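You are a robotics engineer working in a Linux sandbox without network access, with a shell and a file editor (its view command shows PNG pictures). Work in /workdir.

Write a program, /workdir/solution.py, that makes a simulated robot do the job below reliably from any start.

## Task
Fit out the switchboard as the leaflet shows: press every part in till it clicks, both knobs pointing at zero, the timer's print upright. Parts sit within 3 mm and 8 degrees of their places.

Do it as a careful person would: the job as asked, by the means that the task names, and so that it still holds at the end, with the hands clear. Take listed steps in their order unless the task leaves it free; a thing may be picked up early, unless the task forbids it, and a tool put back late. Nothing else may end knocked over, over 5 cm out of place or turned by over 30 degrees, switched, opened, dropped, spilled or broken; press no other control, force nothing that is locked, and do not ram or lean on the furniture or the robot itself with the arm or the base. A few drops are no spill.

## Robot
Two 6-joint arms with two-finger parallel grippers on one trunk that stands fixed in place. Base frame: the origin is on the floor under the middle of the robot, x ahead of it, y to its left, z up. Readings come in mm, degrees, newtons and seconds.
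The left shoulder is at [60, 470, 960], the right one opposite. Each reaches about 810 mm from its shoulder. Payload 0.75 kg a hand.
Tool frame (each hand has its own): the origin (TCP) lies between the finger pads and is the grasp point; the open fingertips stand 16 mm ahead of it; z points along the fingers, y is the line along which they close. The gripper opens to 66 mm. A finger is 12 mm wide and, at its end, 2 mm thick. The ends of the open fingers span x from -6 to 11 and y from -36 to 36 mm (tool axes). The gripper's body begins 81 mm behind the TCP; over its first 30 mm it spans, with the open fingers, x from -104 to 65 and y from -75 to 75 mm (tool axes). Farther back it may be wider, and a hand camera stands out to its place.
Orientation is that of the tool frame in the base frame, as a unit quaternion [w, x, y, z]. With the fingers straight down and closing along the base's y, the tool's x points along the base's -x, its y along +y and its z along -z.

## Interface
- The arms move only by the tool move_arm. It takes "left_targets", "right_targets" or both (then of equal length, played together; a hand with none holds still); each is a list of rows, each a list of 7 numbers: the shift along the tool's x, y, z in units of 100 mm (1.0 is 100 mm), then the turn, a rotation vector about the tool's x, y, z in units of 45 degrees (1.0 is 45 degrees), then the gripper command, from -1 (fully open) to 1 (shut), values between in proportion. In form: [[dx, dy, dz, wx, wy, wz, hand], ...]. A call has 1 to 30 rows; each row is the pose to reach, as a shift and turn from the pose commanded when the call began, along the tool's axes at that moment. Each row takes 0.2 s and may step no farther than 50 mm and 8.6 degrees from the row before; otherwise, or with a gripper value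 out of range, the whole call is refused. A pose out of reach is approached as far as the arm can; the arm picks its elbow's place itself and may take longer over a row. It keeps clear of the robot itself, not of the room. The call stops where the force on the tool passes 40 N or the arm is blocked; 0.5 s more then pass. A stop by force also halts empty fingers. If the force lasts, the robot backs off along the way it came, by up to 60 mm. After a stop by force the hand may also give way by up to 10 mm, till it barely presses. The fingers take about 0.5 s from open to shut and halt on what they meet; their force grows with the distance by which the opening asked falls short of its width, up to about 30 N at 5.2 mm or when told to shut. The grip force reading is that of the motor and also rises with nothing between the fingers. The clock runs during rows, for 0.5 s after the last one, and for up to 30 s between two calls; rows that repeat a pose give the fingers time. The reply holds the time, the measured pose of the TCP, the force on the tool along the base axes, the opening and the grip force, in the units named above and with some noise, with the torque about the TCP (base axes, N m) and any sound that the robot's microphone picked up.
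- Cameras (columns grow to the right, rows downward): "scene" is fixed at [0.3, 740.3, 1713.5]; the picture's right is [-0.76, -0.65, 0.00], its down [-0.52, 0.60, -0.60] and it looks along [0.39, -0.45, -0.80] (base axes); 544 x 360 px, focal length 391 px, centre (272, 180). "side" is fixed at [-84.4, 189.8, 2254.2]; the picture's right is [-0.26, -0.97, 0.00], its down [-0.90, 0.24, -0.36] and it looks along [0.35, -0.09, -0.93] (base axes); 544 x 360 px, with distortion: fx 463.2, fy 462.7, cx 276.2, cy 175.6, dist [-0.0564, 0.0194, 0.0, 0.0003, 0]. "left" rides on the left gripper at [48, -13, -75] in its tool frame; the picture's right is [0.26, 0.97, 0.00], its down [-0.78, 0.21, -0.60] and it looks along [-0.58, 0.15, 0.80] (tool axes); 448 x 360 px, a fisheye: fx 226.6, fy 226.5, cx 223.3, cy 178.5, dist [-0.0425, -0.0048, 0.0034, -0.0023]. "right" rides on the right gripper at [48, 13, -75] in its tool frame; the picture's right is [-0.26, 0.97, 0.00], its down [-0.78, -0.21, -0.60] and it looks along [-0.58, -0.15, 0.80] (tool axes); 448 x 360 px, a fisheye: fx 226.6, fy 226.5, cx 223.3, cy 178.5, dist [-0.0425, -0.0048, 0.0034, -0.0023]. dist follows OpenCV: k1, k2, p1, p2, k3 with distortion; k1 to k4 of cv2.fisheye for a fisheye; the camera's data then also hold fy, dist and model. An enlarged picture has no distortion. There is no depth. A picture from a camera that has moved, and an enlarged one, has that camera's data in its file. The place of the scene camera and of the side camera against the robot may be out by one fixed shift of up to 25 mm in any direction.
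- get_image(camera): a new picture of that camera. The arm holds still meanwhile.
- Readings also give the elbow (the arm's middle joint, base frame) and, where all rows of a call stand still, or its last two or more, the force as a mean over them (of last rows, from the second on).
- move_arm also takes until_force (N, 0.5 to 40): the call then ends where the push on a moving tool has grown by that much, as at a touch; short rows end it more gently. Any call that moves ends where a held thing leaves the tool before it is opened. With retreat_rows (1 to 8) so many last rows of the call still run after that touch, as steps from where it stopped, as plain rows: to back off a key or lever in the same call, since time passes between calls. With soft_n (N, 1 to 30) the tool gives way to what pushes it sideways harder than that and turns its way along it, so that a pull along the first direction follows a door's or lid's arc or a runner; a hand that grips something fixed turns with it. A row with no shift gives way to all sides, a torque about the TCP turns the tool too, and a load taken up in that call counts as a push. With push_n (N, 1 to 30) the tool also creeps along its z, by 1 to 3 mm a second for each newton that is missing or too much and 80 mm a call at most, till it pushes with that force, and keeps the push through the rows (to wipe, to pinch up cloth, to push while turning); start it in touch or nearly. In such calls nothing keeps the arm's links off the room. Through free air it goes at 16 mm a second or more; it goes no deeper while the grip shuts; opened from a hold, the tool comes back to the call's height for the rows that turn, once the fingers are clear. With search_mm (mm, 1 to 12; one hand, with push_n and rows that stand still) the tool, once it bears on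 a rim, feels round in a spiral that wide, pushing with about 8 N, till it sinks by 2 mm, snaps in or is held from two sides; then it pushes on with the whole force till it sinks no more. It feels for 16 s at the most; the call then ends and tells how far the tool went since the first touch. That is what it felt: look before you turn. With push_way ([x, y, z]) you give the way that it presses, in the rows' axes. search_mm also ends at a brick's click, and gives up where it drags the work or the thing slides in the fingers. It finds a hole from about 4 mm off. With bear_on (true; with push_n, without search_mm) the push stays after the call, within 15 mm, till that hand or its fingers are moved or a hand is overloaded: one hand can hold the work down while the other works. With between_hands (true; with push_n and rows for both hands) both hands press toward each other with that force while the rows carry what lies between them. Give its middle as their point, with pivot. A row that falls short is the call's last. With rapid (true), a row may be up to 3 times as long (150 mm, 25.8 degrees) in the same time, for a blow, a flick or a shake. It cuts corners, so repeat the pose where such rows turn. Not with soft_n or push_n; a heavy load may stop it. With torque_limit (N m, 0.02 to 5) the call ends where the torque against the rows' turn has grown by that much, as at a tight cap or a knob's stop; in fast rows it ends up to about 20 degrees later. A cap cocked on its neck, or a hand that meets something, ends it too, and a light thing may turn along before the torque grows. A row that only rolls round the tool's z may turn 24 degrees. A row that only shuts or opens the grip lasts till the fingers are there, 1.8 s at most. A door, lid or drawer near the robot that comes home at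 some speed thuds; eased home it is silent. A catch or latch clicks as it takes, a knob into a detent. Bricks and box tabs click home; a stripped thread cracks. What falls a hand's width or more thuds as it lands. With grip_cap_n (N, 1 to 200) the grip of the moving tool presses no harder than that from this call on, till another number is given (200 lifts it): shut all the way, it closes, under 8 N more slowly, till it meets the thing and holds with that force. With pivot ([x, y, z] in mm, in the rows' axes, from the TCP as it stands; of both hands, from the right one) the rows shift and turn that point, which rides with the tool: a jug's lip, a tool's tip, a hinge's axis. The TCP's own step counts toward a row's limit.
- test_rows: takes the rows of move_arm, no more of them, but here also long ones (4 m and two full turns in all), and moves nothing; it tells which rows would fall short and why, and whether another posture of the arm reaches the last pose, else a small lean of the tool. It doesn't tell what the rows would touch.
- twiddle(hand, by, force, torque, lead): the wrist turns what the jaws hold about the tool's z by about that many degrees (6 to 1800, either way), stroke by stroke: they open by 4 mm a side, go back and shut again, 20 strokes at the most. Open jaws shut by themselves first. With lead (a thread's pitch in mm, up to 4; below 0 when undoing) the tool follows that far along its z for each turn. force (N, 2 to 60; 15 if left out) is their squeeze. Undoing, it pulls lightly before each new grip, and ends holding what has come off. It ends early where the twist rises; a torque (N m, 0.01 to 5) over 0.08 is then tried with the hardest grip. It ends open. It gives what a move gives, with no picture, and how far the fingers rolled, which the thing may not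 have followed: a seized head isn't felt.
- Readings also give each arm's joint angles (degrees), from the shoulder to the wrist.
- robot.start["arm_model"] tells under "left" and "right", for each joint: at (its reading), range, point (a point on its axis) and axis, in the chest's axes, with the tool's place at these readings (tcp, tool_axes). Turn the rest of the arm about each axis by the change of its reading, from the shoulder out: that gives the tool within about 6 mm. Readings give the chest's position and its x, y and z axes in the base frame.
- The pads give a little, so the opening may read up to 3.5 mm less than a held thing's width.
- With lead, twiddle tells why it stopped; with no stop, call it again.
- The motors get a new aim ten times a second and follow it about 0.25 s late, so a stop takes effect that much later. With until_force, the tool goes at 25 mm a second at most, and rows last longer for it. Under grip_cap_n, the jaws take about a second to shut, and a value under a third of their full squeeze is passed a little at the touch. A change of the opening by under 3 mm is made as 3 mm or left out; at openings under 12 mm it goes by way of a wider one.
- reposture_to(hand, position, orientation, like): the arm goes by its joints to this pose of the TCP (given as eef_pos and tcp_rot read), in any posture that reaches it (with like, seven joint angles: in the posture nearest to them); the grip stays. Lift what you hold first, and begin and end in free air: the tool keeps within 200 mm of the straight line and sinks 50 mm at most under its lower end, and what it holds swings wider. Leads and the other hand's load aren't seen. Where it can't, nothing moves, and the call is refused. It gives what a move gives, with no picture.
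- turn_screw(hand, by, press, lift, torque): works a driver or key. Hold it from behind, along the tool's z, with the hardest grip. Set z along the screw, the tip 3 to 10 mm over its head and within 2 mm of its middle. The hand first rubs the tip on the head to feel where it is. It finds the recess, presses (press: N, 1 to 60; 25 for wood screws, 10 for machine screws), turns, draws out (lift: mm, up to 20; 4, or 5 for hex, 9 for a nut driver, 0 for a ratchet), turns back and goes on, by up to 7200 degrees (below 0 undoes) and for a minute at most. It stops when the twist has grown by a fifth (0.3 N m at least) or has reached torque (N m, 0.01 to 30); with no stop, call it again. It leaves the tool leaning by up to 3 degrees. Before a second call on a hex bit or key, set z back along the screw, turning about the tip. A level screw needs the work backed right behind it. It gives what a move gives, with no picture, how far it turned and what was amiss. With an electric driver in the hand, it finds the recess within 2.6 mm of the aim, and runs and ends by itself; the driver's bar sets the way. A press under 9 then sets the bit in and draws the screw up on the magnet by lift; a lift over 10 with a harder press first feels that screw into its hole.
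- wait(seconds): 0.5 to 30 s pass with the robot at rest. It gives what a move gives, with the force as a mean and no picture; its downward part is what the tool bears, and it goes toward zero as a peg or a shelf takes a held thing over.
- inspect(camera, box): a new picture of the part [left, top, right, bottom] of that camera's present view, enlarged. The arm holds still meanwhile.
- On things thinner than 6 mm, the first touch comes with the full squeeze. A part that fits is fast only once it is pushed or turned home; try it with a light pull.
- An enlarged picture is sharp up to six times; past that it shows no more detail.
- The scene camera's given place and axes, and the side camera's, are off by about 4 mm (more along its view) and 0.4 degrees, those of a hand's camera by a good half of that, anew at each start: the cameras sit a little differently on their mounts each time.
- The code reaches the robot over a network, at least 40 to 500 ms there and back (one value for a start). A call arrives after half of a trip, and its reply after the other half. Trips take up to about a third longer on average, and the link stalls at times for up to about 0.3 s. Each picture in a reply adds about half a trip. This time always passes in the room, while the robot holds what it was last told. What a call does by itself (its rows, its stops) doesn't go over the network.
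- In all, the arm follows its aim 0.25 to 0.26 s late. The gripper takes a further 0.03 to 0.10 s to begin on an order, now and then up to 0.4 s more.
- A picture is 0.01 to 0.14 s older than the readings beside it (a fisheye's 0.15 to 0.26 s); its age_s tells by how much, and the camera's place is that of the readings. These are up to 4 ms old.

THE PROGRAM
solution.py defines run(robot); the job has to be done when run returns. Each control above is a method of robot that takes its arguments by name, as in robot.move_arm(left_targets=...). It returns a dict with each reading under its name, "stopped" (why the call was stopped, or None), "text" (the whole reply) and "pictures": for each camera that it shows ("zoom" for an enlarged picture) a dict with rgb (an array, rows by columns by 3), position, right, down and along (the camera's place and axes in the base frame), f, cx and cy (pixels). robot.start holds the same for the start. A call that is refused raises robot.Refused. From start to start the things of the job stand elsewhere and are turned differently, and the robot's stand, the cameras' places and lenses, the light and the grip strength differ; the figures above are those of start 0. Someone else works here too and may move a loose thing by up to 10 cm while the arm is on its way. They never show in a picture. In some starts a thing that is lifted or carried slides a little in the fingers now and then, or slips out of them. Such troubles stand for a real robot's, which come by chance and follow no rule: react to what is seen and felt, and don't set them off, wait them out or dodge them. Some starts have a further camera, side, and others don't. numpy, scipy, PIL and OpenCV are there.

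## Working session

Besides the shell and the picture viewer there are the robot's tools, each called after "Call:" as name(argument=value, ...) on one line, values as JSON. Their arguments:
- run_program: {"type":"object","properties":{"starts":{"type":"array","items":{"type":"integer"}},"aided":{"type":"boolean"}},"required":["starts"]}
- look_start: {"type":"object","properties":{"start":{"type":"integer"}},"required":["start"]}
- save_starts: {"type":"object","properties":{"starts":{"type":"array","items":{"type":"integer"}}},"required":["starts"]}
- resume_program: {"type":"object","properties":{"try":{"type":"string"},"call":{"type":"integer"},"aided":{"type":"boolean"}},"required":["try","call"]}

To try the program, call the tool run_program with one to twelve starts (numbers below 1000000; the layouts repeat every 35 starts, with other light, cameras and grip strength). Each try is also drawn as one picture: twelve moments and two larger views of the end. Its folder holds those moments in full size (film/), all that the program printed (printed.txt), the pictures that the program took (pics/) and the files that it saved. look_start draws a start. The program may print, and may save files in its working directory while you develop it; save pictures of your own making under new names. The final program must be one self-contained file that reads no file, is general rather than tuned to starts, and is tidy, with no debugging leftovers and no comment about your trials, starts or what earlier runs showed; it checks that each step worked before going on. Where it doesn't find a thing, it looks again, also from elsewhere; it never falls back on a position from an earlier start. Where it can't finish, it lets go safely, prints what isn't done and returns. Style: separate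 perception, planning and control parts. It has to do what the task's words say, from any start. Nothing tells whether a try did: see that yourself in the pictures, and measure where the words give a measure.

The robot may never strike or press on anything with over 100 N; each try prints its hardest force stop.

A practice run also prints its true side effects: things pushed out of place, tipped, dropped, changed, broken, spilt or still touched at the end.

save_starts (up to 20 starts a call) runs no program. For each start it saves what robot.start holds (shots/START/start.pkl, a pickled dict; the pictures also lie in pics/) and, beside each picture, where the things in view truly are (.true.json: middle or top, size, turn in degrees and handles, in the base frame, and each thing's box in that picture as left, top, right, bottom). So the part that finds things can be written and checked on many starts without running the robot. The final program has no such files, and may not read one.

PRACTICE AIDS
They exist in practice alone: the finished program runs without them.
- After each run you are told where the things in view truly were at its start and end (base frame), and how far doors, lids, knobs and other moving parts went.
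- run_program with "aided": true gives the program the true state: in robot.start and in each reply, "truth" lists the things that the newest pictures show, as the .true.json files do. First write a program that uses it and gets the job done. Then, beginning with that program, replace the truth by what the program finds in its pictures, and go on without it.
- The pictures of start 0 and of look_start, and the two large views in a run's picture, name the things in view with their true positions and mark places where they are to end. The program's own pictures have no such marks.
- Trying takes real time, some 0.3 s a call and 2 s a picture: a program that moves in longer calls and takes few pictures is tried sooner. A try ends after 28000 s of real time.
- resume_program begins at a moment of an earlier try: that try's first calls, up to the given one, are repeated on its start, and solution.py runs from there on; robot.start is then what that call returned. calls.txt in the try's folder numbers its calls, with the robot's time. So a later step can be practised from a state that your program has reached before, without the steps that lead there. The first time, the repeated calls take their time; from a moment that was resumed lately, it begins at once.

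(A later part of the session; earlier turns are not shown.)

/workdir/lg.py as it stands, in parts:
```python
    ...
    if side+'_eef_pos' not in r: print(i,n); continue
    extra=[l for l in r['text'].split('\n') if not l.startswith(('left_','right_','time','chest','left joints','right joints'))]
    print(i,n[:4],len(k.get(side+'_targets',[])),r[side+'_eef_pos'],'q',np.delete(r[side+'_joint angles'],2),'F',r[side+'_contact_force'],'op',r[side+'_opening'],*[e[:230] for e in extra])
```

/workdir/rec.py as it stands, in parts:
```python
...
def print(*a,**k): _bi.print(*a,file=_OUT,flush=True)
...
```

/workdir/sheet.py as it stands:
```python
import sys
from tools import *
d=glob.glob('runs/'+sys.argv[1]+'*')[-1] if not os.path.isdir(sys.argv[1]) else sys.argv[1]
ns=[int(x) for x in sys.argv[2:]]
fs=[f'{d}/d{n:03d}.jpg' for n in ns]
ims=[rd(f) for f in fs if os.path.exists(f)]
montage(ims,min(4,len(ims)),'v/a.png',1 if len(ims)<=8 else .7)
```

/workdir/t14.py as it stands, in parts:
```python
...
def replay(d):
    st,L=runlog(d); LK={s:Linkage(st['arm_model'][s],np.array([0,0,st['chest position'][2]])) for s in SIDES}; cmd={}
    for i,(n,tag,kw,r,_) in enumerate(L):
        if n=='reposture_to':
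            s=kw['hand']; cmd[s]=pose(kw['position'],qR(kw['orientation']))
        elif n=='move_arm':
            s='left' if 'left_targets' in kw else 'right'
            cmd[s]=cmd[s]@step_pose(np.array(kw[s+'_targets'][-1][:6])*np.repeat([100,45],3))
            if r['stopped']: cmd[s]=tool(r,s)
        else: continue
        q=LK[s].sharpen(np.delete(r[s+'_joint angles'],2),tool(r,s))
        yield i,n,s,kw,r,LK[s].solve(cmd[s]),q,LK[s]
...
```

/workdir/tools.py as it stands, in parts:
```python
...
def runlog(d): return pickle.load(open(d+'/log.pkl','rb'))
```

```bash
cd /workdir && cat tools.py dev.py t22.py par.sh; ls runs; python3 - <<'E'
from tools import *
import collections,re
c=collections.Counter()
for d in sorted(glob.glob('runs/020*')):
    st,log=runlog(d)
    for i,(n,t,k,r,_) in enumerate(log):
        if not isinstance(r,dict): c[('REF',r[:200])]+=1; continue
        for l in r['text'].split('\n'):
            if not l.startswith(('left_','right_','time','chest','left joints','right joints')):
                c[re.sub(r'[-\d.]+','#',l)[:330]]+=1
for k,v in c.most_common(): print(v,k)
print(r.keys())
E
```

```text
import pickle, json, numpy as np, cv2, glob, os
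from PIL import Image
def load(s): return pickle.load(open(f'/workdir/shots/{s}/start.pkl','rb'))
def truth(s):
    out={}
    for f in glob.glob(f'/workdir/shots/{s}/pics/*.true.json'):
        for t in json.load(open(f))['things']:
            out[(t['name'],tuple(t.get('centre',t.get('top',[]))))]=t
    return list(out.values())
def montage(ims,cols,path,scale=1):
    h=max(i.shape[0] for i in ims); w=max(i.shape[1] for i in ims)
    rows=(len(ims)+cols-1)//cols
    M=np.zeros((rows*h,cols*w,3),np.uint8)
    for k,i in enumerate(ims):
        if i.ndim==2: i=np.dstack([i]*3)
        M[k//cols*h:k//cols*h+i.shape[0],k%cols*w:k%cols*w+i.shape[1]]=i
    if scale!=1: M=cv2.resize(M,None,fx=scale,fy=scale,interpolation=cv2.INTER_CUBIC if scale>1 else cv2.INTER_AREA)
    Image.fromarray(M).save(path)
def lastrun(k=1): return sorted(glob.glob('/workdir/runs/*'),key=lambda x:int(os.path.basename(x).split('_')[0]))[-k]
def rd(f): return np.array(Image.open(f).convert('RGB'))
def runpics(d,pat='*',skip0=True): return [f for f in sorted(glob.glob(f'{d}/pics/{pat}.png')) if not(skip0 and os.path.basename(f).startswith('000'))]
def runlog(d): return pickle.load(open(d+'/log.pkl','rb'))
import sys; sys.path.insert(0,'/workdir')
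from tools import *
np.set_printoptions(precision=2,suppress=True,linewidth=200)
for f in ('a_geom','b_shape','c_view','d_models','e_find','f_kin','g_plan'): exec(open(f'/workdir/src/{f}.py').read())
def draw(view,shape,seen_at,im=None,s=2,covered=None,col=None):
    if im is None: im=cv2.resize((255*(view.rgb/255)**.7).astype(np.uint8),None,fx=s,fy=s,interpolation=cv2.INTER_CUBIC)
    m=EdgeMatch(view,shape,seen_at,3,covered)
    if m.count:
        near=(m.strength*np.exp(-.5*m.offset**2)).max(1)
        for uv,n in zip(m.uv,near):
            cv2.circle(im,tuple(np.round(((uv+.5)*s-.5)*16).astype(int)),16,col or ((0,255,0) if n>.4 else (255,0,0)),-1,cv2.LINE_AA,4)
    return im
from probe_lib import qR
from scipy.spatial import ConvexHull
def finger_cover(cam_in_tool,opening,grow=3):
    hulls=[]
    for s in(-1,1):
        V=[(x,s*(opening/2+y),z) for z,xs,ys in ((16,(-2.5,7.5),(0,1.5)),(-39,(-17.5,22.5),(3,25)),(-56,(-24,33),(4,27)),(-85,(-24,33),(4,27))) for x in xs for y in ys]
        hulls.append(ConvexHull(V).equations)
    eye=cam_in_tool[:3,3]
    def cov(P):
        ray=apply(cam_in_tool,P)-eye; out=(apply(cam_in_tool,P)[:,2]<-70)
        for E in hulls:
            d=ray@E[:,:3].T; t=-(E[:,:3]@eye+E[:,3]-grow)/np.where(abs(d)<1e-9,1e-9,d)
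            near=np.where(d<0,t,-1).max(1); far=np.where(d>0,t,9).min(1)
            out|=(near<far)&(near<1)&(far>0)
        return out
    return cov
def tool(r,h): return pose(r[h+'_eef_pos'],qR(r[h+'_tcp_rot']))
class Frozen(Shape):
    counts=None; k=0
    def _n(s,n):
        if Frozen.counts is None: return n
        if Frozen.k>=len(Frozen.counts): Frozen.counts.append(n)
        Frozen.k+=1; return Frozen.counts[Frozen.k-1]
    def _along(s,half):
        n=s._n(len(Shape._along(s,half))); return ((np.arange(n)+.5)/n*2-1)[:,None]*half
    def _round(s,r):
        n=s._n(len(Shape._round(s,r))); a=(np.arange(n)+.5)/n*2*np.pi; return np.c_[np.cos(a),np.sin(a),0*a]
    def outline(s,eye):
        Frozen.k=s.k0; return Shape.outline(s,eye)
    def __init__(s,*a,**k):
        Frozen.k=0; Shape.__init__(s,*a,**k); s.k0=Frozen.k
def bundle(make,P,free,groups,reach=3,iters=4,slack=(20,20,20,5,5,5),psig=3.):
    """groups: list of dict(T=pose, sights=[(view,cam,covered)])"""
    P=dict(P)
    for it in range(iters):
        Frozen.counts=[]; S=make(P); S.outline(np.array([0,0,500.]))
        Sd=[make({**P,k:P[k]+.02}) for k in free]
        n=len(free); H=np.eye(n)/psig**2; g=np.zeros(n); back=[]; sup=[]
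        for G in groups:
            G['T'],s,_=fit_shape(G['sights'],S,G['T'],G.get('slack',slack),reaches=(reach,2)); G['s']=s
            if s<G.get('min',.4): continue
            sup.append(s)
            A=np.zeros((6+n,6+n)); A[:6,:6]=np.diag(1/np.array(G.get('slack',slack),float)**2); b=np.zeros(6+n)
            for v,cam,cov in G['sights']:
                m=EdgeMatch(v,S,inverse(cam)@G['T'],reach+1,cov)
                if not m.count: continue
                eye=inverse(m.seen_at)[:3,3]
                J=np.c_[m.slope,np.stack([((m._pixels(s_.outline(eye)[0][m.index])-m.uv)*m.normal).sum(1)/.02 for s_ in Sd],1)]
                J=np.where(abs(J)>60,0,J)
                o,w=m.pull(np.zeros(6),reach/2.5)
                A+=(J.T*w)@J; b+=(J.T*w)@o
            K=A[6:,:6]@np.linalg.inv(A[:6,:6]); H+=A[6:,6:]-K@A[:6,6:]; g+=b[6:]-K@b[:6]
        d=np.linalg.solve(H,g)
        for k,x in zip(free,d): P[k]=P[k]+1.3*float(x)
        print(it,len(sup),'/',len(groups),'support %.3f'%np.mean(sup),'max step %.2f'%abs(d).max(),flush=True)
    Frozen.counts=None
    return P,dict(zip(free,np.sqrt(np.diag(np.linalg.inv(H)))))
def fmt(P): return ' '.join(f'{k}={v:.2f}' for k,v in P.items())
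from dev import *
import time
from t12 import layout,true_pose,kind_of
import t12
for n in ('KINDS','TIMER'): setattr(t12,n,globals()[n])
class FA:
    def __init__(s,side,st): s.linkage=Linkage(st['arm_model'][side],np.array([0,0,st['chest position'][2]]))
    def joints_for(s,t): return s.linkage.solve(t)
    def tool_at(s,q): return s.linkage.forward(q)
class FC:
    def __init__(s,B): s.B=B
    def board(s): return s.B
def world(s):
    B,L,parts=layout(s); B=shift(5,-5,0)@B
    for d in glob.glob(f'runs/01[78]_start{s}'):
        l=[t for x in pickle.load(open(d+'/D.pkl','rb')) for t in x['truth'] if 'leaf' in t['name']]
        if l: L=shift(*l[0]['centre'][:2],740)@turn('z',l[0]['yaw']+90)@shift(-96,0,0)@turn('y',27)
    b=Bench(FC(B)); b.leaflet=L; b.parts=[Part(k,T) for k,T in parts]
    st=load(s); return b,Planner({d:FA(d,st) for d in SIDES},b)
if __name__=='__main__':
  print({k.name:len(grasps_of(k)) for k in KINDS})
  for s in range(int(sys.argv[1]),35,2):
    b,P=world(s); out=[]; t0=time.time()
    for kind,seat in SEATS:
        ps=[p for p in b.parts if p.kind is kind and p.seat is None]
        ms=[m for m in (P.plan(p,seat,Terrain(b.solids(p))) for p in ps) if m]
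        if ms:
            m=min(ms,key=lambda m:m.cost); p=m.part; out.append('%4.1f%s%d%s'%(m.cost,m.side[0],m.stops,'t' if m.twist else 'z' if abs(m.grasp.tool[2,1])>.5 else ' '))
        else: p=ps[0]; out.append('NOPICK ' if not np.isfinite(P.take_costs(p,Terrain(b.solids(p)))[0]).any() else 'NOWAY  ')
        p.at=b.board@seat; p.seat=seat
    print('%2d'%s,*out,'%.0fs'%(time.time()-t0),flush=True)
#!/bin/bash
cd /workdir; export OMP_NUM_THREADS=1; f=$1; shift; (python3 $f 0 "$@" > o0.txt 2>&1 & python3 $f 1 "$@" > o1.txt 2>&1; wait); cat o0.txt o1.txt
002_start1
004_start4
005_start4
006_start25
006_start3
006_start8
007_start3
007_start8
008_start8
009_start8
010_start3
010_start8
011_start25
011_start8
012_start27
013_start27
014_start27
015_start27
015_start4
016_start24
016_start27
017_start0
017_start14
018_start10
018_start12
018_start13
018_start15
018_start16
018_start2
018_start23
018_start26
018_start28
018_start31
018_start32
018_start7
019_start0
020_start37
020_start38
020_start39
020_start40
020_start41
020_start44
020_start45
020_start49
021_start37
636 # times; it has an f, cx and cy of its own
434 stops so far: #, the hardest at # N
391 taken
60 heard: snap
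28 right hand out of reach, approached as far as the arm can: row # (row #: the arm would meet the robot's body; short by # mm and # degrees)
8 right hand out of reach, approached as far as the arm can: row # (row #: the arm is stretched; short by # mm and # degrees)
6 right hand out of reach, approached as far as the arm can: row # (row #: joint # at its end (# is at the shoulder); short by # mm and # degrees)
5 the right wrist leant on something, up to # N
2 heard: pop
2 stopped in row # (right hand): the force on the tool passed its limit at # N (the readings are from after the stop); the commanded pose is now the measured one
1 stopped in row # (left hand): the held thing left the tool; the commanded pose is now the measured one
dict_keys(['stopped', 'text', 'time_s', 'left_eef_pos', 'left_tcp_rot', 'left_contact_force', 'left_torque', 'left_opening', 'left_grip_force', 'left_joint angles', 'left_elbow', 'right_eef_pos', 'right_tcp_rot', 'right_contact_force', 'right_torque', 'right_opening', 'right_grip_force', 'right_joint angles', 'right_elbow', "right joints allow a turn about the tool's z of", 'chest position', 'chest axes', 'stops so far', 'truth'])
```

```bash
cd /workdir && python3 - <<'E'
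from tools import *
import collections,re
np.set_printoptions(precision=1,suppress=True,linewidth=200)
for d in sorted(glob.glob('runs/020*')+glob.glob('runs/019*')):
    st,log=runlog(d); print(d)
    for i,(n,t,k,r,_) in enumerate(log):
        if not isinstance(r,dict): continue
        for l in r['text'].split('\n'):
            if any(w in l for w in ('leant','out of reach','stopped in','pop')):
                side='left' if 'left_targets' in k else 'right'
                print('  ',i+1,r[side+'_eef_pos'],np.delete(r[side+'_joint angles'],2),l.replace('hand out of reach, approached as far as the arm can','OOR')[:150])
print(r['text'])
E
```

```text
runs/019_start0
runs/020_start37
   232 [282.8, -162.1, 776.4] [ 72.7  40.5  99.9 -39.9  71.3 143.4] right OOR: row 1 (row 1: the arm would meet the robot's body; short by 4.0 mm and 0.0 degrees)
   233 [282.8, -161.8, 776.3] [ 72.7  40.5  99.9 -39.9  71.3 143.4] right OOR: row 1 (row 1: the arm would meet the robot's body; short by 17.0 mm and 0.0 degrees)
   234 [282.8, -161.4, 776.3] [ 72.7  40.5  99.8 -39.9  71.3 143.4] right OOR: row 1 (row 1: the arm would meet the robot's body; short by 17.0 mm and 0.0 degrees)
   235 [282.9, -161.2, 776.3] [ 72.8  40.5  99.8 -39.9  71.3 143.4] right OOR: row 1 (row 1: the arm would meet the robot's body; short by 16.0 mm and 0.0 degrees)
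   256 [504.1, -23.2, 1110.7] [ 34.9  48.5  14.6  34.2  85.5 128.8] right OOR: row 3 (row 3: the arm is stretched; short by 6.0 mm and 0.0 degrees)
runs/020_start38
   244 [291.7, -162.8, 759.8] [ 73.5  37.3 111.7 -54.8  55.6 136.5] the right wrist leant on something, up to 5 N
   245 [292.0, -161.9, 759.7] [ 73.5  37.3 111.6 -55.   55.5 136.6] the right wrist leant on something, up to 8 N
   246 [292.0, -161.8, 759.7] [ 73.5  37.3 111.6 -55.   55.5 136.6] right OOR: row 2 (row 2: the arm would meet the robot's body; short by 4.0 mm and 1.0 degrees)
   246 [292.0, -161.8, 759.7] [ 73.5  37.3 111.6 -55.   55.5 136.6] the right wrist leant on something, up to 10 N
   247 [292.0, -161.8, 759.7] [ 73.5  37.3 111.6 -55.   55.5 136.6] right OOR: row 2 (row 2: the arm would meet the robot's body; short by 3.0 mm and 0.0 degrees)
   247 [292.0, -161.8, 759.7] [ 73.5  37.3 111.6 -55.   55.5 136.6] the right wrist leant on something, up to 10 N
   248 [291.9, -161.9, 759.7] [ 73.5  37.3 111.6 -54.9  55.5 136.4] the right wrist leant on something, up to 10 N
runs/020_start39
runs/020_start40
runs/020_start41
   255 [280.2, -105.9, 777.1] [ 77.9  41.9  97.6 -49.5  66.1 134.3] right OOR: row 2 (row 2: the arm would meet the robot's body; short by 7.0 mm and 0.0 degrees)
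   256 [280.2, -106.1, 776.9] [ 77.9  41.9  97.6 -49.5  66.1 134.3] right OOR: row 1 (row 1: the arm would meet the robot's body; short by 13.0 mm and 0.0 degrees)
   257 [280.2, -106.3, 776.7] [ 77.9  41.9  97.6 -49.5  66.1 134.3] right OOR: row 1 (row 1: the arm would meet the robot's body; short by 15.0 mm and 0.0 degrees)
   258 [280.1, -106.6, 776.3] [ 77.9  42.   97.6 -49.5  66.1 134.3] right OOR: row 1 (row 1: the arm would meet the robot's body; short by 14.0 mm and 0.0 degrees)
   325 [515.2, -165.0, 1123.7] [ 23.9  42.   17.3  29.6 106.4 122.5] right OOR: row 6 (row 6: the arm is stretched; short by 10.0 mm and 0.0 degrees)
runs/020_start44
   137 [488.7, 219.3, 805.7] [ 30.3  40.   79.    0.   62.2 -32.7] stopped in row 5 (left hand): the held thing left the tool; the commanded pose is now the measured one
   510 [458.0, 83.9, 804.4] [44.6 43.1 74.3 -1.6 51.2 -2.1] heard: pop
   543 [458.6, 34.5, 803.9] [ 47.2  50.4  60.2   1.1  57.7 -16.5] heard: pop
runs/020_start45
   133 [339.0, 2.9, 818.2] [ 73.   45.9  75.5 -47.4  61.1 -72. ] right OOR: row 26 (row 26: the arm would meet the robot's body; short by 8.0 mm and 2.0 degrees)
   135 [338.9, 3.6, 818.1] [ 73.   46.   75.4 -47.4  61.  -72. ] right OOR: row 1 (row 1: the arm would meet the robot's body; short by 11.0 mm and 1.0 degrees)
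   136 [338.9, 3.8, 818.1] [ 73.   46.   75.4 -47.5  61.  -72. ] right OOR: row 1 (row 1: the arm would meet the robot's body; short by 36.0 mm and 4.0 degrees)
   137 [338.9, 4.0, 818.1] [ 73.1  46.   75.3 -47.5  61.  -72. ] right OOR: row 1 (row 1: the arm would meet the robot's body; short by 37.0 mm and 4.0 degrees)
   138 [338.9, 4.1, 818.2] [ 73.1  46.   75.3 -47.5  61.  -72. ] right OOR: row 1 (row 1: the arm would meet the robot's body; short by 38.0 mm and 4.0 degrees)
   139 [338.7, 4.3, 818.2] [ 73.1  46.1  75.3 -47.5  61.  -72. ] right OOR: row 1 (row 1: the arm would meet the robot's body; short by 38.0 mm and 4.0 degrees)
   140 [338.7, 4.4, 818.2] [ 73.1  46.1  75.2 -47.5  61.  -72. ] right OOR: row 1 (row 1: the arm would meet the robot's body; short by 16.0 mm and 1.0 degrees)
   141 [338.7, 4.6, 818.1] [ 73.1  46.1  75.2 -47.5  61.  -72. ] right OOR: row 1 (row 1: the arm would meet the robot's body; short by 29.0 mm and 2.0 degrees)
   142 [338.7, 4.7, 818.1] [ 73.1  46.1  75.2 -47.5  61.  -72. ] right OOR: row 1 (row 1: the arm would meet the robot's body; short by 30.0 mm and 2.0 degrees)
   143 [338.7, 4.8, 818.1] [ 73.1  46.1  75.2 -47.5  61.  -72. ] right OOR: row 1 (row 1: the arm would meet the robot's body; short by 30.0 mm and 2.0 degrees)
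   146 [454.0, 2.3, 964.1] [ 61.9  61.8  14.7 -38.9  95.3 -99.9] right OOR: row 10 (row 10: the arm is stretched; short by 3.0 mm and 0.0 degrees)
   147 [455.3, 1.3, 965.6] [  61.7   62.3   13.5  -38.9   95.8 -100.2] right OOR: row 1 (row 1: the arm is stretched; short by 38.0 mm and 4.0 degrees)
   149 [456.5, 1.1, 966.7] [  61.7   63.    12.   -39.4   96.3 -101.2] right OOR: row 1 (row 1: the arm is stretched; short by 17.0 mm and 7.0 degrees)
   156 [308.9, 7.3, 826.6] [ 75.6  40.4  84.2 -49.5  53.8 -66.7] right OOR: row 9 (row 9: the arm would meet the robot's body; short by 21.0 mm and 2.0 degrees)
   157 [308.6, 7.3, 826.5] [ 75.6  40.3  84.3 -49.4  53.8 -66.9] right OOR: row 1 (row 1: the arm would meet the robot's body; short by 42.0 mm and 6.0 degrees)
   158 [308.5, 7.4, 826.6] [ 75.6  40.3  84.3 -49.4  53.8 -67. ] right OOR: row 1 (row 1: the arm would meet the robot's body; short by 30.0 mm and 4.0 degrees)
   159 [308.4, 7.6, 826.7] [ 75.7  40.3  84.3 -49.4  53.8 -67.1] right OOR: row 1 (row 1: the arm would meet the robot's body; short by 28.0 mm and 4.0 degrees)
   162 [422.2, 14.6, 912.0] [  60.1   64.4   13.7  -21.4   98.  -113.5] right OOR: row 9 (row 9: the arm is stretched; short by 17.0 mm and 2.0 degrees)
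   163 [423.1, 14.0, 912.0] [  60.    64.8   12.9  -21.4   98.3 -113.7] right OOR: row 1 (row 1: the arm is stretched; short by 34.0 mm and 6.0 degrees)
   165 [423.3, 13.8, 911.8] [  59.9   64.2   14.1  -21.4   97.8 -114.2] right OOR: row 1 (row 1: the arm is stretched; short by 12.0 mm and 7.0 degrees)
   170 [296.2, 94.6, 853.7] [ 79.5  43.6  80.1 -72.2  42.9 -39.7] right OOR: row 2 (row 2: the arm would meet the robot's body; short by 27.0 mm and 7.0 degrees)
   171 [296.7, 94.7, 853.9] [ 79.5  43.6  80.1 -72.2  42.9 -39.7] right OOR: row 1 (row 1: the arm would meet the robot's body; short by 19.0 mm and 7.0 degrees)
   172 [296.7, 94.7, 853.8] [ 79.5  43.6  80.1 -72.2  42.9 -39.7] right OOR: row 1 (row 1: the arm would meet the robot's body; short by 14.0 mm and 6.0 degrees)
   173 [297.2, 94.8, 852.7] [ 79.4  43.8  79.7 -71.1  42.9 -41.2] right OOR: row 1 (row 1: the arm would meet the robot's body; short by 9.0 mm and 6.0 degrees)
   175 [322.5, 103.7, 811.2] [ 69.9  70.1  20.6 -14.4  81.7 -85.1] right OOR: row 8 (row 8: joint 2 at its end (1 is at the shoulder); short by 3.0 mm and 7.0 degrees)
   178 [401.8, 115.8, 808.0] [  47.8   70.1   34.1   53.6   60.4 -146.3] right OOR: row 18 (row 18: joint 2 at its end (1 is at the shoulder); short by 6.0 mm and 3.0 degrees)
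   179 [421.1, 100.6, 823.3] [  43.7   70.5   36.3   66.3   63.3 -156.1] right OOR: row 4 (row 4: joint 2 at its end (1 is at the shoulder); short by 11.0 mm and 3.0 degrees)
   180 [421.2, 99.8, 822.9] [  43.6   70.5   36.4   66.4   63.4 -156.1] right OOR: row 1 (row 1: joint 2 at its end (1 is at the shoulder); short by 13.0 mm and 7.0 degrees)
   182 [419.9, 99.5, 824.4] [  43.6   70.4   36.2   66.3   64.  -156.3] right OOR: row 1 (row 1: joint 2 at its end (1 is at the shoulder); short by 13.0 mm and 5.0 degrees)
   185 [432.3, 94.9, 832.1] [  42.5   70.5   35.1   66.8   64.3 -137.3] right OOR: row 5 (row 5: joint 2 at its end (1 is at the shoulder); short by 17.0 mm and 8.0 degrees)
   188 [461.5, -51.6, 800.0] [  40.8   41.4  104.3  145.9   29.3 -148.5] stopped in row 4 (right hand): the force on the tool passed its limit at 46 N (the readings are from after the stop); the commanded pose is now the me
runs/020_start49
   146 [464.5, -524.4, 799.1] [ -0.8  24.6 111.5 -21.9  40.6 105. ] stopped in row 2 (right hand): the force on the tool passed its limit at 46 N (the readings are from after the stop); the commanded pose is now the me
time_s: 1164.6
left_eef_pos: [300.8, 600.3, 1016.9]
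left_tcp_rot: [-0.009, -0.257, 0.966, 0.0]
left_contact_force: [0.0, -0.2, -0.3]
left_torque: [-0.01, 0.03, 0.04]
left_opening: 65.7
left_grip_force: 0.2
left_joint angles: [-28.3, -14.7, 0.0, 114.1, -0.2, 81.7, 1.6]
left_elbow: [44.0, 461.1, 1264.9]
right_eef_pos: [300.3, -601.7, 1018.4]
right_tcp_rot: [0.001, 0.261, 0.965, 0.004]
right_contact_force: [7.4, -3.9, 3.1]
right_torque: [0.06, 0.24, 0.02]
right_opening: 66.0
right_grip_force: 0.0
right_joint angles: [-29.0, -15.4, 0.0, 114.4, 0.5, 81.1, 1.1]
right_elbow: [41.0, -459.1, 1265.0]
right joints allow a turn about the tool's z of: [170.0, -170.0]
chest position: [0.1, -0.1, 959.8]
chest axes: [[1.0, 0.0, 0.0], [0.0, 1.0, 0.0], [0.0, 0.0, 1.0]]
stops so far: 1, the hardest at 46 N
```

```bash
cd /workdir && cat runs/020_start39/out.txt | cut -c1-170 | sed -n 1,400p | grep -n -v "study\|rub\b" | sed -n 1,150p
```

```text
1:left board 0.70 [464.1  44.4 784.9]
2:    [0.7 0.6 0.7 0.7 0.8 0.8 0.8] [-0.  -0.2 -0.   2.4  1.  -0.1]
3:right board 0.64 [464.5  32.5 777.2]
4:    [0.7 0.7 0.7 0.6 0.7 0.7 0.8] [-0.8 -0.5  0.5  2.7 -1.  -1.7]
5:leaflet 0.84 [663.4  40.2 745.6] board [454.7  47.1 781.2]
18:== porcelain fuse left stops 0 twist 0 cost 2.5 width 58 z [-0.   0.8 -0.7] t=171
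19:[13 c82]    see 0.89 [-0.5 -0.2  1.1] 0.4 err [-3.4  0.5  1.1] tilt 89/90
20:    at pick [ 0.5 -0.6  0.4]
21:[14 c90]    held 57.0 0.78 [ 0.8 -1.  -1.4 -0.8 -0.1 -0. ]
22:[15 c92]    held 57.0 0.72 [ 0.1 -0.2 -0.2 -0.2 -0.3  0. ]
23:[16 c94]    held 57.0 0.69 [-0.4 -0.3 -0.3 -0.   0.1 -0.1]
24:    board 0.71 [-0.3  0.1 -0.1 -0.  -0.3  0.1]
25:    over [0.1 0.4 2.7]
27:    push 5 [-0.2 -0.1  7.9] [-2.1  1.1  7.5]
28:    push 10 [-0.3  0.3  5.4] [-5.   1.9 11.5]
29:    push 15 [-0.2  0.4  3.8] [-2.2  0.5 17.1]
30:      heard snap
31:    push 19 [-0.4  0.5  0.4] [ 2.4 -1.2 19.1]
32:    board 0.71 [-0.2  0.2 -0.1  0.  -0.2  0.1]
33:[17 c106]    seat 0.71 [ 0.3 -0.7  1.4  0.9 -0.   0.2]
34:== porcelain fuse left stops 1 twist 0 cost 5.8 width 58 z [-0.  1. -0.] t=211
35:[18 c108]    see 0.78 [-0.4  0.7  1. ] 0.9 err [-1.6  0.6  1.2] tilt 90/90
36:    at pick [ 0.1 -0.2  1.1]
37:[19 c113]    held 57.0 0.82 [ 0.5 -0.4 -0.5  0.  -0.  -0.3]
38:[20 c115]    held 57.0 0.77 [-0.5  0.3  0.2  0.2  0.1 -0. ]
39:    put [ 1.1 -1.1  1.5] [-8.1  5.1  9. ]
40:== porcelain fuse left stops 0 twist 0 cost 2.6 width 58 z [-0.   0.7 -0.8] t=238
41:[21 c124]    see 0.63 [-0.1  0.5  0.7] 0.6 err [-1.3  1.3  0.8] tilt 90/90
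42:    at pick [ 1.   0.2 -0.4]
43:[22 c131]    held 57.0 0.93 [ 0.5 -0.8  0.5 -0.3  0.5  0.1]
44:[23 c134]    held 57.0 0.75 [-0.8  0.2  0.   1.6  0.9 -0.1]
45:[24 c136]    held 57.0 0.79 [-0.   0.  -0.3  1.2  0.1  0.1]
46:    board 0.64 [-0.4  0.3  0.1  0.1 -0.2  0.2]
47:    over [-0.   0.7  2.5]
54:[25 c150]    held 57.0 0.77 [-0.3 -0.3 -0.1 -0.   0.1  0.1]
55:    board 0.63 [ 0.1 -0.1  0.3 -0.1 -0.1  0. ]
56:    over [-0.8  0.1  1.1]
63:[26 c165]    held 57.0 0.76 [-0.3 -0.6 -0.5 -0.4 -0.   0. ]
64:    board 0.64 [ 0.2  0.2 -0.3  0.   0.  -0. ]
65:    over [0.7 0.2 2. ]
72:[27 c180]    held 57.0 0.77 [-0.4 -0.5 -0.1 -0.3  0.3  0.1]
73:    board 0.64 [-0.1 -0.1  0.3  0.   0.1  0. ]
74:    over [1.  0.3 3.1]
81:  TROUBLE the part doesn't go in
82:    put [ 0.4 -0.1  2. ] [-7.7  3.6 17.6]
84:== porcelain fuse left stops 0 twist 0 cost 0.5 width 18 z [ 0.  0. -1.] t=381
85:[29 c205]    see 0.76 [0.2 0.8 0.3] 0.9 err [-2.3  2.2  0.4] tilt 1/0
86:    at pick [-0.4  0.6  1.3]
87:[30 c210]    held 17.1 0.79 [-0.1 -0.2  0.3  0.3  0.2  0.1]
88:[31 c212]    held 17.1 0.85 [-0.7  0.9 -2.   0.1  0.3 -0. ]
89:[32 c214]    held 17.1 0.79 [-0.3  0.8 -0.9  1.1 -0.9 -0.2]
90:    board 0.69 [ 0.2 -0.2  1.1 -0.  -0.   0. ]
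91:    over [-0.1 -0.6  2.4]
93:    push 5 [ 0.4 -0.3  5. ] [ 7.2 -5.4  6.9]
94:    push 10 [ 0.6 -0.1  3.5] [ 6.1 -5.3 12. ]
95:    push 15 [ 0.8 -0.2  2.5] [ 2.7 -2.2 16.5]
96:      heard snap
97:    push 19 [ 0.4 -0.1 -1.4] [ 6.5 -6.  19.4]
98:    board 0.66 [ 0.3 -0.4  1.9 -0.2  0.   0.1]
99:[33 c227]    seat 0.80 [ 0.   0.7  0.2 -0.1  0.1  0.1]
100:== small fuse left stops 0 twist -10 cost 8.2 width 44 z [-0.   0.7 -0.8] t=413
101:[34 c229]    see 0.83 [0.3 0.2 0.6] 0.6 err [-1.1  3.6  0.8] tilt 89/90
102:    at pick [-0.3 -1.1  0.9]
103:[35 c235]    held 43.7 0.74 [-1.2 -0.6  0.7  0.3 -1.3  1.4]
104:[36 c237]    held 43.7 0.73 [ 0.3 -0.3 -0.5 -1.  -1.9 -0.2]
105:[37 c239]    held 43.7 0.76 [ 1.4  0.4  2.5  4.7 -3.  -0.9]
106:    board 0.67 [-0.1  0.1  0.5 -0.  -0.2  0.2]
107:    over [0.3 0.5 2.5]
114:[38 c251]    held 43.7 0.76 [-0.1 -0.4 -0.9 -2.3  0.1  0.7]
115:    board 0.64 [-0.   0.3  0.  -0.1  0.1 -0.1]
116:    over [ 0.8 -0.4  3. ]
123:[39 c266]    held 43.7 0.72 [-0.2 -0.5 -1.2 -1.5  0.2  0.2]
124:    board 0.66 [-0.3 -0.  -0.1  0.  -0.1  0. ]
125:    over [ 0.5 -0.2  3.3]
132:[40 c278]    held 42.9 0.71 [ 0.4 -1.5  0.9 -7.1  2.9 -1.2]
133:    board 0.66 [ 0.3 -0.3 -0.1  0.  -0.   0. ]
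134:    over [0.5 0.4 3.3]
136:    push 5 [-0.8  0.2  6.4] [ 4.9 -2.5  5.3]
137:    push 10 [-0.5  0.4  4.3] [-5.1  2.2 11.6]
138:    push 15 [-0.5  0.3  1.4] [-5.3  3.5 17.1]
139:    push 19 [-0.4  0.1  1.3] [-5.1  4.1 23.7]
140:    push 23 [-0.4  0.1  1.3] [-2.8  3.6 26.7]
141:    push 27 [-0.4  0.1  1.2] [-5.1  4.5 29.8]
142:    push 30 [-0.3  0.1  1.1] [-1.2  3.2 33.8]
143:    push 33 [-0.4  0.2  1.1] [-9.7  5.1 34.8]
144:    board 0.65 [ 0.   0.1  0.7  0.1 -0.1  0.1]
145:[41 c295]    seat 0.90 [ 0.3 -0.4  1.1  1.2 -0.3  0.2]
146:  press left [ 0.3 -0.2 -0.9]
147:    board 0.63 [-0.1  0.4  0.7  0.1 -0.1 -0. ]
148:[42 c298]    seat 0.79 [-0.2 -0.6  2.1  0.7  1.7  0.3]
149:    push 5 [-0.8 -0.1 -0.2] [-3.   1.6  5.1]
150:    push 10 [-0.8  0.1 -0.7] [ 0.8  0.1 12.5]
151:      heard snap
152:    push 15 [-0.6  0.5 -2.1] [-1.4  2.1 16.4]
153:    board 0.75 [-0.2  0.5  0.8  0.1 -0.1  0. ]
154:[43 c311]    seat 0.81 [-0.1 -0.7  0.   2.   0.2  0.1]
155:== relay right stops 0 twist 0 cost 4.2 width 29 z [-0.   0.8 -0.6] t=548
156:[44 c315]    see 0.84 [-0.7 -0.3  1.2] 1.0 err [-0.2  1.6  1.9] tilt 90/91
157:    at pick [-0.3 -0.3  0.4]
158:[45 c323]    held 27.7 0.80 [ 0.2 -0.7 -1.8 -1.2  0.3 -0.2]
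159:[46 c325]    held 27.7 0.79 [-0.3  0.1 -0.   0.8  0.2  0.7]
160:[47 c327]    held 27.7 0.75 [-0.2  0.3 -0.5  0.1 -0.2 -0.1]
161:    board 0.60 [ 0.4 -1.  -0.2  0.1 -0.1  0. ]
162:    over [-0.4  0.   3.5]
168:    push 5 [-0.   0.7  5.8] [-10.   -6.1   9.2]
169:    push 10 [-0.   0.7  5.8] [ 0.2 -0.9 13.4]
170:    push 15 [0.1 0.6 5.1] [ 5.3  3.3 17.4]
171:    push 19 [0.1 0.6 4.8] [-2.8 -2.4 21.1]
172:      heard snap
173:    push 23 [ 0.1 -0.1  1.2] [-6.9 -3.5 21.7]
174:    board 0.51 [ 0.3 -0.7  0.4 -0.  -0.1 -0. ]
175:[48 c344]    seat 0.58 [ 0.  -0.8  0.9  0.5 -1.3 -1. ]
176:== relay right stops 1 twist 0 cost 4.9 width 29 z [-0.  1. -0.] t=610
177:[49 c346]    see 0.78 [-0.1 -0.   2.2] 0.8 err [0.2 1.9 2.5] tilt 90/91
178:    at pick [0.5 0.7 0.4]
179:[50 c353]    held 27.7 0.79 [-0.2  0.2  0.3  0.7 -0.  -0.5]
180:[51 c355]    held 27.7 0.79 [ 0.8  0.6  0.2 -0.3  0.   0.1]
181:    put [1.1 0.6 1.7] [-0.8 -1.8 15.4]
182:== relay right stops 0 twist 0 cost 1.7 width 29 z [-0.   0.7 -0.7] t=642
183:[52 c363]    see 0.85 [-0.7 -1.4  1.4] 0.6 err [2.  0.3 1.9] tilt 90/91
184:    at pick [-0.1 -0.6 -0.5]
185:[53 c369]    held 27.7 0.76 [ 0.3 -0.5 -1.  -1.   0.2  0. ]
186:[54 c371]    held 27.7 0.84 [-0.2 -0.2 -0.   0.5 -0.4 -0.4]
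187:[55 c373]    held 27.7 0.92 [-0.6 -0.1 -0.9 -0.7 -0.4  0.1]
188:    board 0.55 [ 0.3 -0.7  0.3 -0.1 -0.4  0. ]
189:    over [-0.2 -1.3  1.9]
193:    push 5 [1.  0.2 5.4] [3.3 0.8 9.7]
194:    push 10 [0.9 0.1 4.9] [-0.8  0.8 12.6]
195:    push 15 [1.1 0.1 4. ] [ 3.9  1.1 16.8]
196:    push 19 [0.9 0.1 3.4] [-7.8 -4.9 21.9]
197:      heard snap
198:    push 23 [ 1.  -0.5 -0.3] [-0.1 -1.2 23.6]
199:    board 0.51 [ 0.4 -0.8  0.2 -0.1 -0.1 -0. ]
200:[56 c391]    seat 0.76 [ 0.5 -0.8  0.6  0.2 -0.4  0.2]
201:== timer right stops 0 twist 0 cost 2.0 width 45 z [-0.   0.8 -0.7] t=688
202:[57 c393]    see 0.85 [ 0.4 -0.7  1.1] 0.4 err [1.2 1.  1.7] tilt 89/90
203:    at pick [-0.5  0.3  0.1]
204:[58 c401]    held 44.1 0.64 [ 0.4 -1.1  1.6  2.5  0.2  0.2]
205:[59 c403]    held 44.1 0.79 [-0.3  0.2  0.3  0.9  0.2  0.8]
206:[60 c405]    held 44.1 0.83 [-0.6 -0.2 -0.8 -3.   0.1  0.1]
207:    board 0.57 [-0.2 -0.8  0.8  0.  -0.1  0.1]
208:    over [-1.   0.4  2.2]
211:    push 5 [-0.  -0.5  1.6] [1.7 1.6 3.8]
212:    push 10 [0.1 0.1 1.3] [-3.1 -2.3 13.5]
213:    push 15 [0.3 0.1 1.2] [-3.  -1.  19.1]
214:      heard snap
215:    push 19 [ 0.3 -0.4  0.2] [-4.2 -4.2 22.9]
216:    board 0.48 [ 0.2 -0.7  0.8  0.  -0.1 -0. ]
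217:[61 c421]    seat 0.74 [-0.1  0.9 -0.7  1.5 -0.  -0.7]
218:== red lens left stops 0 twist 0 cost 0.1 width 23 z [-0.2  0.1 -1. ] t=729
```

```bash
cd /workdir && sed -n '44,82p;105,136p' runs/020_start39/out.txt | cut -c1-150; sed -n '218,330p' runs/020_start39/out.txt | cut -c1-150
```

```text
[23 c134]    held 57.0 0.75 [-0.8  0.2  0.   1.6  0.9 -0.1]
[24 c136]    held 57.0 0.79 [-0.   0.  -0.3  1.2  0.1  0.1]
    board 0.64 [-0.4  0.3  0.1  0.1 -0.2  0.2]
    over [-0.   0.7  2.5]
    rub [ 3.1 -0.1  1.1] [-5.4  3.9  4.9]
    rub [2.9 0.2 1.1] [-0.7  0.4  6.4]
    rub [2.6 0.7 1.2] [ 5.6 -2.7  6.5]
    rub [1.6 1.2 0.3] [ 4.4 -1.8  5.5]
    rub [1.5 1.2 0.3] [0.6 1.1 7. ]
    rub [1.2 1.1 0.3] [0.5 2.  6.2]
[25 c150]    held 57.0 0.77 [-0.3 -0.3 -0.1 -0.   0.1  0.1]
    board 0.63 [ 0.1 -0.1  0.3 -0.1 -0.1  0. ]
    over [-0.8  0.1  1.1]
    rub [-0.5  0.3  0.4] [-2.3  2.6  6.5]
    rub [-0.5  0.3  0.3] [-5.4  2.5  7. ]
    rub [-0.5  0.3  0.3] [-4.2  2.8  7.8]
    rub [-0.2  0.1  0.3] [-4.7  2.7  8.3]
    rub [ 0.1 -0.2  0.2] [-6.   3.1  9. ]
    rub [ 0.3 -0.4  0.1] [-6.4  4.4  8.2]
[26 c165]    held 57.0 0.76 [-0.3 -0.6 -0.5 -0.4 -0.   0. ]
    board 0.64 [ 0.2  0.2 -0.3  0.   0.  -0. ]
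    over [0.7 0.2 2. ]
    rub [-0.9  0.3  0.7] [-6.4  3.3  5.3]
    rub [-0.6  0.   0.5] [-2.8  2.   9.5]
    rub [-0.4  0.   0.5] [-4.   2.4  9.4]
    rub [-0.1 -0.1  0.4] [-5.   3.   8.4]
    rub [ 0.2 -0.4  0.4] [-1.2  0.8  9.2]
    rub [ 0.4 -0.5  0.3] [-0.9  0.8  8.3]
[27 c180]    held 57.0 0.77 [-0.4 -0.5 -0.1 -0.3  0.3  0.1]
    board 0.64 [-0.1 -0.1  0.3  0.   0.1  0. ]
    over [1.  0.3 3.1]
    rub [ 0.8 -0.1  0.2] [1.9 0.8 6.9]
    rub [0.7 0.  0.2] [-1.1 -0.6  6.8]
    rub [0.7 0.  0.1] [ 3.3 -0.7  7.6]
    rub [0.5 0.2 0.2] [-1.1  0.3  5.2]
    rub [0.5 0.1 0.3] [-0.3  1.1  7.4]
    rub [0.6 0.  0.2] [-1.6  1.2  7.5]
  TROUBLE the part doesn't go in
    put [ 0.4 -0.1  2. ] [-7.7  3.6 17.6]
[37 c239]    held 43.7 0.76 [ 1.4  0.4  2.5  4.7 -3.  -0.9]
    board 0.67 [-0.1  0.1  0.5 -0.  -0.2  0.2]
    over [0.3 0.5 2.5]
    rub [ 1.3 -1.1  2.1] [-3.5  2.6  7.4]
    rub [ 0.5 -0.4  2.1] [ 1.2 -1.1  5.9]
    rub [ 0.4 -0.2  2. ] [ 1.8 -1.4  7. ]
    rub [ 0.2 -0.2  1.9] [-0.9  0.5  7.1]
    rub [ 0.1 -0.1  1.9] [-0.8  0.6  7.2]
    rub [ 0.2 -0.   1.6] [-0.4  0.   6.7]
[38 c251]    held 43.7 0.76 [-0.1 -0.4 -0.9 -2.3  0.1  0.7]
    board 0.64 [-0.   0.3  0.  -0.1  0.1 -0.1]
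    over [ 0.8 -0.4  3. ]
    rub [ 1.  -0.7  1.5] [-8.7  6.6  7.9]
    rub [ 1.2 -0.9  1.3] [ 6.1 -4.   7.4]
    rub [ 0.8 -0.5  1.3] [ 5.7 -3.7  6.7]
    rub [-0.   0.7  1.5] [-2.7  1.3  6.1]
    rub [0.1 0.7 1.4] [-1.7  0.6  6.5]
    rub [0.2 0.3 1.3] [-1.5  2.2  6.7]
[39 c266]    held 43.7 0.72 [-0.2 -0.5 -1.2 -1.5  0.2  0.2]
    board 0.66 [-0.3 -0.  -0.1  0.  -0.1  0. ]
    over [ 0.5 -0.2  3.3]
    rub [ 1.  -0.8  0.4] [0.1 0.5 5.8]
    rub [ 0.6 -0.2  0.1] [ 3.7 -2.7  5.1]
    rub [ 0.6 -0.3 -0. ] [ 1.3 -2.3  6.3]
    rub [ 0.3 -0.1 -0.1] [-2.1  0.4  7.3]
    rub [ 0.2 -0.1 -0.1] [-0.5  0.3  7.3]
    rub [ 0.3 -0.3 -0.1] [-0.1 -1.1  6.9]
[40 c278]    held 42.9 0.71 [ 0.4 -1.5  0.9 -7.1  2.9 -1.2]
    board 0.66 [ 0.3 -0.3 -0.1  0.  -0.   0. ]
    over [0.5 0.4 3.3]
    rub [-0.7  0.2 -3. ] [-6.1  4.   4.5]
    push 5 [-0.8  0.2  6.4] [ 4.9 -2.5  5.3]
== red lens left stops 0 twist 0 cost 0.1 width 23 z [-0.2  0.1 -1. ] t=729
[62 c424]    see 0.85 [0.5 1.1 1.1] 0.3 err [-1.6  1.5  0.7] tilt 0/0
    at pick [-0.3  0.1 -0.6]
[63 c432]    held 22.0 0.88 [ 1.   0.4  0.9  0.2 -3.1 -0. ]
[64 c434]    held 22.0 0.89 [ 0.1 -0.4 -0.7  0.   1.3  0. ]
[65 c436]    held 22.0 0.86 [ 0.3  0.2  0.3  0.3  1.2 -0. ]
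    board 0.65 [-0.4  0.4 -1.9  0.7  0.6  0.2]
    over [0.6 0.4 2.9]
    rub [-0.4  0.4 -2.9] [-5.8  5.9  4.2]
    push 5 [-0.3  0.7  5.3] [ 0.3 -1.7  3.4]
    push 10 [-0.2  0.5  3. ] [ 1.  -0.3 11.1]
    push 15 [0.4 0.1 2.6] [ 2.4 -1.1 20.3]
    push 19 [ 0.4 -0.3  2.6] [-1.7  1.5 21.3]
    push 23 [0.3 0.  1.7] [-2.1  1.2 22.6]
      heard snap
    push 27 [ 0.3  0.2 -0.4] [-1.3  1.5 26. ]
    board 0.68 [-0.6  0.1  1.3 -0.3  0.  -0. ]
[66 c451]    seat 0.93 [ 0.1  0.   2.1 -0.5 -1.8 -0. ]
== yellow lens left stops 0 twist 0 cost 0.4 width 23 z [ 0.2 -0.1 -1. ] t=772
[67 c453]    see 0.89 [0.4 0.6 0.9] 0.5 err [-1.1  4.8  0.5] tilt 0/0
    at pick [ 0.7 -1.1 -0.2]
[68 c463]    held 22.0 0.84 [ 0.   0.9  1.  -0.4  0.4 -0. ]
[69 c465]    held 22.0 0.90 [-0.2 -0.8 -0.3  0.3  0.9  0. ]
[70 c467]    held 22.0 0.83 [-0.2 -0.9  0.3 -0.3 -0.4 -0. ]
    board 0.40 [ 0.4 -0.6  0.8  0.1  0.2 -0.2]
    over [ 0.2 -0.1  3. ]
    rub [2.3 0.7 0.2] [-2.7  2.5  3.4]
    rub [ 2.   1.1 -2.3] [ 4.  -2.9  7.1]
    push 5 [2.  1.  9.6] [-1.5  3.1  8.8]
    push 10 [2.  1.5 8.7] [ 1.4  0.7 11.1]
    push 15 [1.9 2.4 3.7] [-0.6  1.6 11.9]
    push 19 [1.7 1.6 2.8] [ 4.5 -1.2 22.1]
    push 23 [1.9 1.8 2.3] [-0.4  2.3 22.8]
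    push 27 [ 1.7  1.8 -0.2] [ 0.3  0.6 22.9]
    push 30 [ 2.1  1.7 -1.3] [-5.2  4.  30.4]
    push 33 [ 2.2  1.6 -1.4] [ 2.3  1.1 40.5]
    board 0.52 [ 0.6 -0.   0.8  0.1 -0.2  0. ]
[71 c487]    seat 0.65 [-3.5  1.   1.2 -1.1 -2.6 -0. ]
  press left [ 0.  0. -1.]
      travel miss [-0.3 -6.  -0.5 -0.1 -0.3  0.2]
    board 0.48 [-0.6  0.2  0.5 -0.  -0.3  0. ]
[72 c490]    seat 0.75 [ 2.4  0.   2.8 -1.2  0.4 -0. ]
    push 5 [ 5.5 -3.9 14.4] [-0.1 -0.3 -5.1]
    push 10 [ 4.6 -2.4 25.2] [-1.1  0.1 -5.8]
    push 15 [ 3.3 -1.  31.7] [-2.  -0.3 -5. ]
    push 19 [ 1.8  0.4 32.6] [-0.3  0.5 -5.3]
    push 23 [ 1.9  0.4 33.1] [ 1.8 -2.  -3.5]
    push 27 [ 1.2  1.7 33.5] [-4.   4.2 -2.4]
    push 30 [ 1.4  1.4 33.9] [-3.2  4.8 -0.9]
    push 33 [ 1.4  1.3 34. ] [-1.7  1.6  0.1]
    push 38 [ 1.5  1.5 33.9] [-2.3  2.8  1.9]
    push 44 [-0.   2.3 29. ] [0.1 0.6 2.5]
    push 50 [-3.   5.2 17.4] [-1.6  1.2  3.2]
    board 0.52 [-0.5  0.2  1.   0.2 -0.2 -0.1]
[73 c509]    seat 0.74 [ 2.9 -0.3  3.3 -0.1  0.1 -0. ]
Not done: yellow lens
== green lens left stops 0 twist 0 cost 0.1 width 23 z [ 0.  0. -1.] t=853
      travel miss [-0.5 -4.9 -0.6  4.9 -0.2 -2.5]
[74 c511]    see 0.85 [-1.   1.  -0.3] 0.4 
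    at pick [11.4  1.9 27. ]
    width 0.0 23
  TROUBLE the fingers didn't shut on the part
      travel miss [-1.  -2.4  0.5  4.9 -0.4 -2.9]
[75 c523]  study green lens left [494.3 434.5 749.7] 0.81  None
== green lens left stops 0 twist 0 cost 0.1 width 23 z [ 0.  0. -1.] t=875
      travel miss [-0.9 -5.1 -0.6  5.2 -0.3 -3.2]
[76 c525]    see 0.87 [-0.5  1.3 -0.5] 0.6 
    at pick [-0.9  0.4  0.2]
[77 c534]    held 22.0 0.80 [ 1.4  1.   0.3 -0.2  0.2 -0. ]
      travel miss [-0.4 -6.2 -1.2 -0.2 -0.1  0.3]
[78 c536]    held 22.0 0.87 [ 0.1 -0.   0.3 -0.6 -1.  -0. ]
      travel miss [-0.1 -6.  -0.9 -0.3  0.1  0.7]
[79 c538]    held 22.0 0.88 [ 0.3 -0.1 -0.2 -0.1  0.2  0. ]
[80 c540]    held 22.0 0.87 [-0.   0.  -0.4  0.3  3.   0. ]
    board 0.61 [-0.5  0.1  1.3 -0.2  0.1 -0.1]
    over [ 3.2 -5.9 29.1]
    rub [-1.  -0.  -3.6] [-2.4  1.6  3.1]
    push 5 [ 7.1 -4.4 25.1] [ 1.1 -1.4 -4.9]
    push 10 [ 5.9 -2.8 34.4] [-0.8  0.3 -5.6]
    push 15 [ 4.8 -1.2 37.5] [ 1.6 -2.5 -5.5]
    push 19 [ 4.5 -0.6 38.6] [ 2.3 -2.7 -4.8]
    push 23 [ 3.8  0.2 39.2] [-2.4  2.4 -3. ]
    push 27 [ 3.2  1.1 40.4] [-4.9  5.6 -2.9]
    push 30 [ 3.4  1.  40.5] [-0.6  0.7 -0.6]
    push 33 [ 3.3  1.1 40.5] [-0.8  2.3  0.5]
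[81 c557]    held 22.0 0.88 [ 0.3 -0.1 -0.1 -0.1 -1.4 -0. ]
    board 0.58 [ 0.1 -0.1 -0.1  0.1  0.  -0. ]
    over [-0.3 -0.4  2.9]
    rub [-0.4 -0.  -3.3] [ 1.6 -1.9  4.2]
    push 5 [ 8.1 -5.1 26.7] [-0.4  0.  -6. ]
    push 10 [ 5.9 -2.5 36.9] [-1.2  0.6 -6.1]
    push 15 [ 4.7 -1.1 40.6] [-0.4  0.4 -5.8]
    push 19 [ 4.3 -0.4 42. ] [-0.1  0.1 -4.9]
    push 23 [ 3.3  0.3 42.3] [ 2.3 -3.3 -1.7]
    push 27 [ 2.6  1.3 42.9] [-6.2  5.6 -2.9]
    push 30 [ 2.8  1.1 43.2] [-4.8  5.6 -1.4]
    push 33 [ 2.9  1.1 43.2] [-0.1 -0.6  0.9]
[82 c572]    held 22.0 0.88 [-0.1 -0.  -0.1  0.  -0.5 -0. ]
    board 0.60 [-0.2  0.   0.2 -0.  -0.   0. ]
    over [ 6.2 -5.5 31.6]
    rub [-0.1  0.8 -4.6] [ 1.6 -2.6  3.7]
    push 5 [ 7.4 -5.  25. ] [-1.  -0.2 -4.3]
    push 10 [ 6.  -2.8 34.1] [-1.4  0.2 -5.6]
    push 15 [ 4.9 -1.1 38. ] [ 3.3 -2.8 -4.6]
    push 19 [ 4.2 -0.4 38.9] [ 3.3 -3.2 -4.9]
    push 23 [ 3.9  0.1 39.5] [-1.3  0.  -3.4]
    push 27 [ 3.3  0.9 40.4] [-4.6  6.2 -2.3]
    push 30 [ 3.7  0.6 40.4] [ 1.3  0.  -0.2]
    push 33 [ 3.6  0.7 40.3] [ 0.5 -0.3  2.2]
[83 c589]    held 22.0 0.87 [ 0.2 -0.  -0.2 -0.1 -0.   0. ]
    board 0.61 [0.3 0.  0.  0.  0.  0. ]
    over [ 2.6 -3.8  5.9]
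    rub [ 2.7 -4.2  1.2] [ 3.  -1.7  2.8]
```

```bash
cd /workdir && python3 sheet.py 020_start39 24 25 26 27 37 38 39 40
```

```text
(no output)
```

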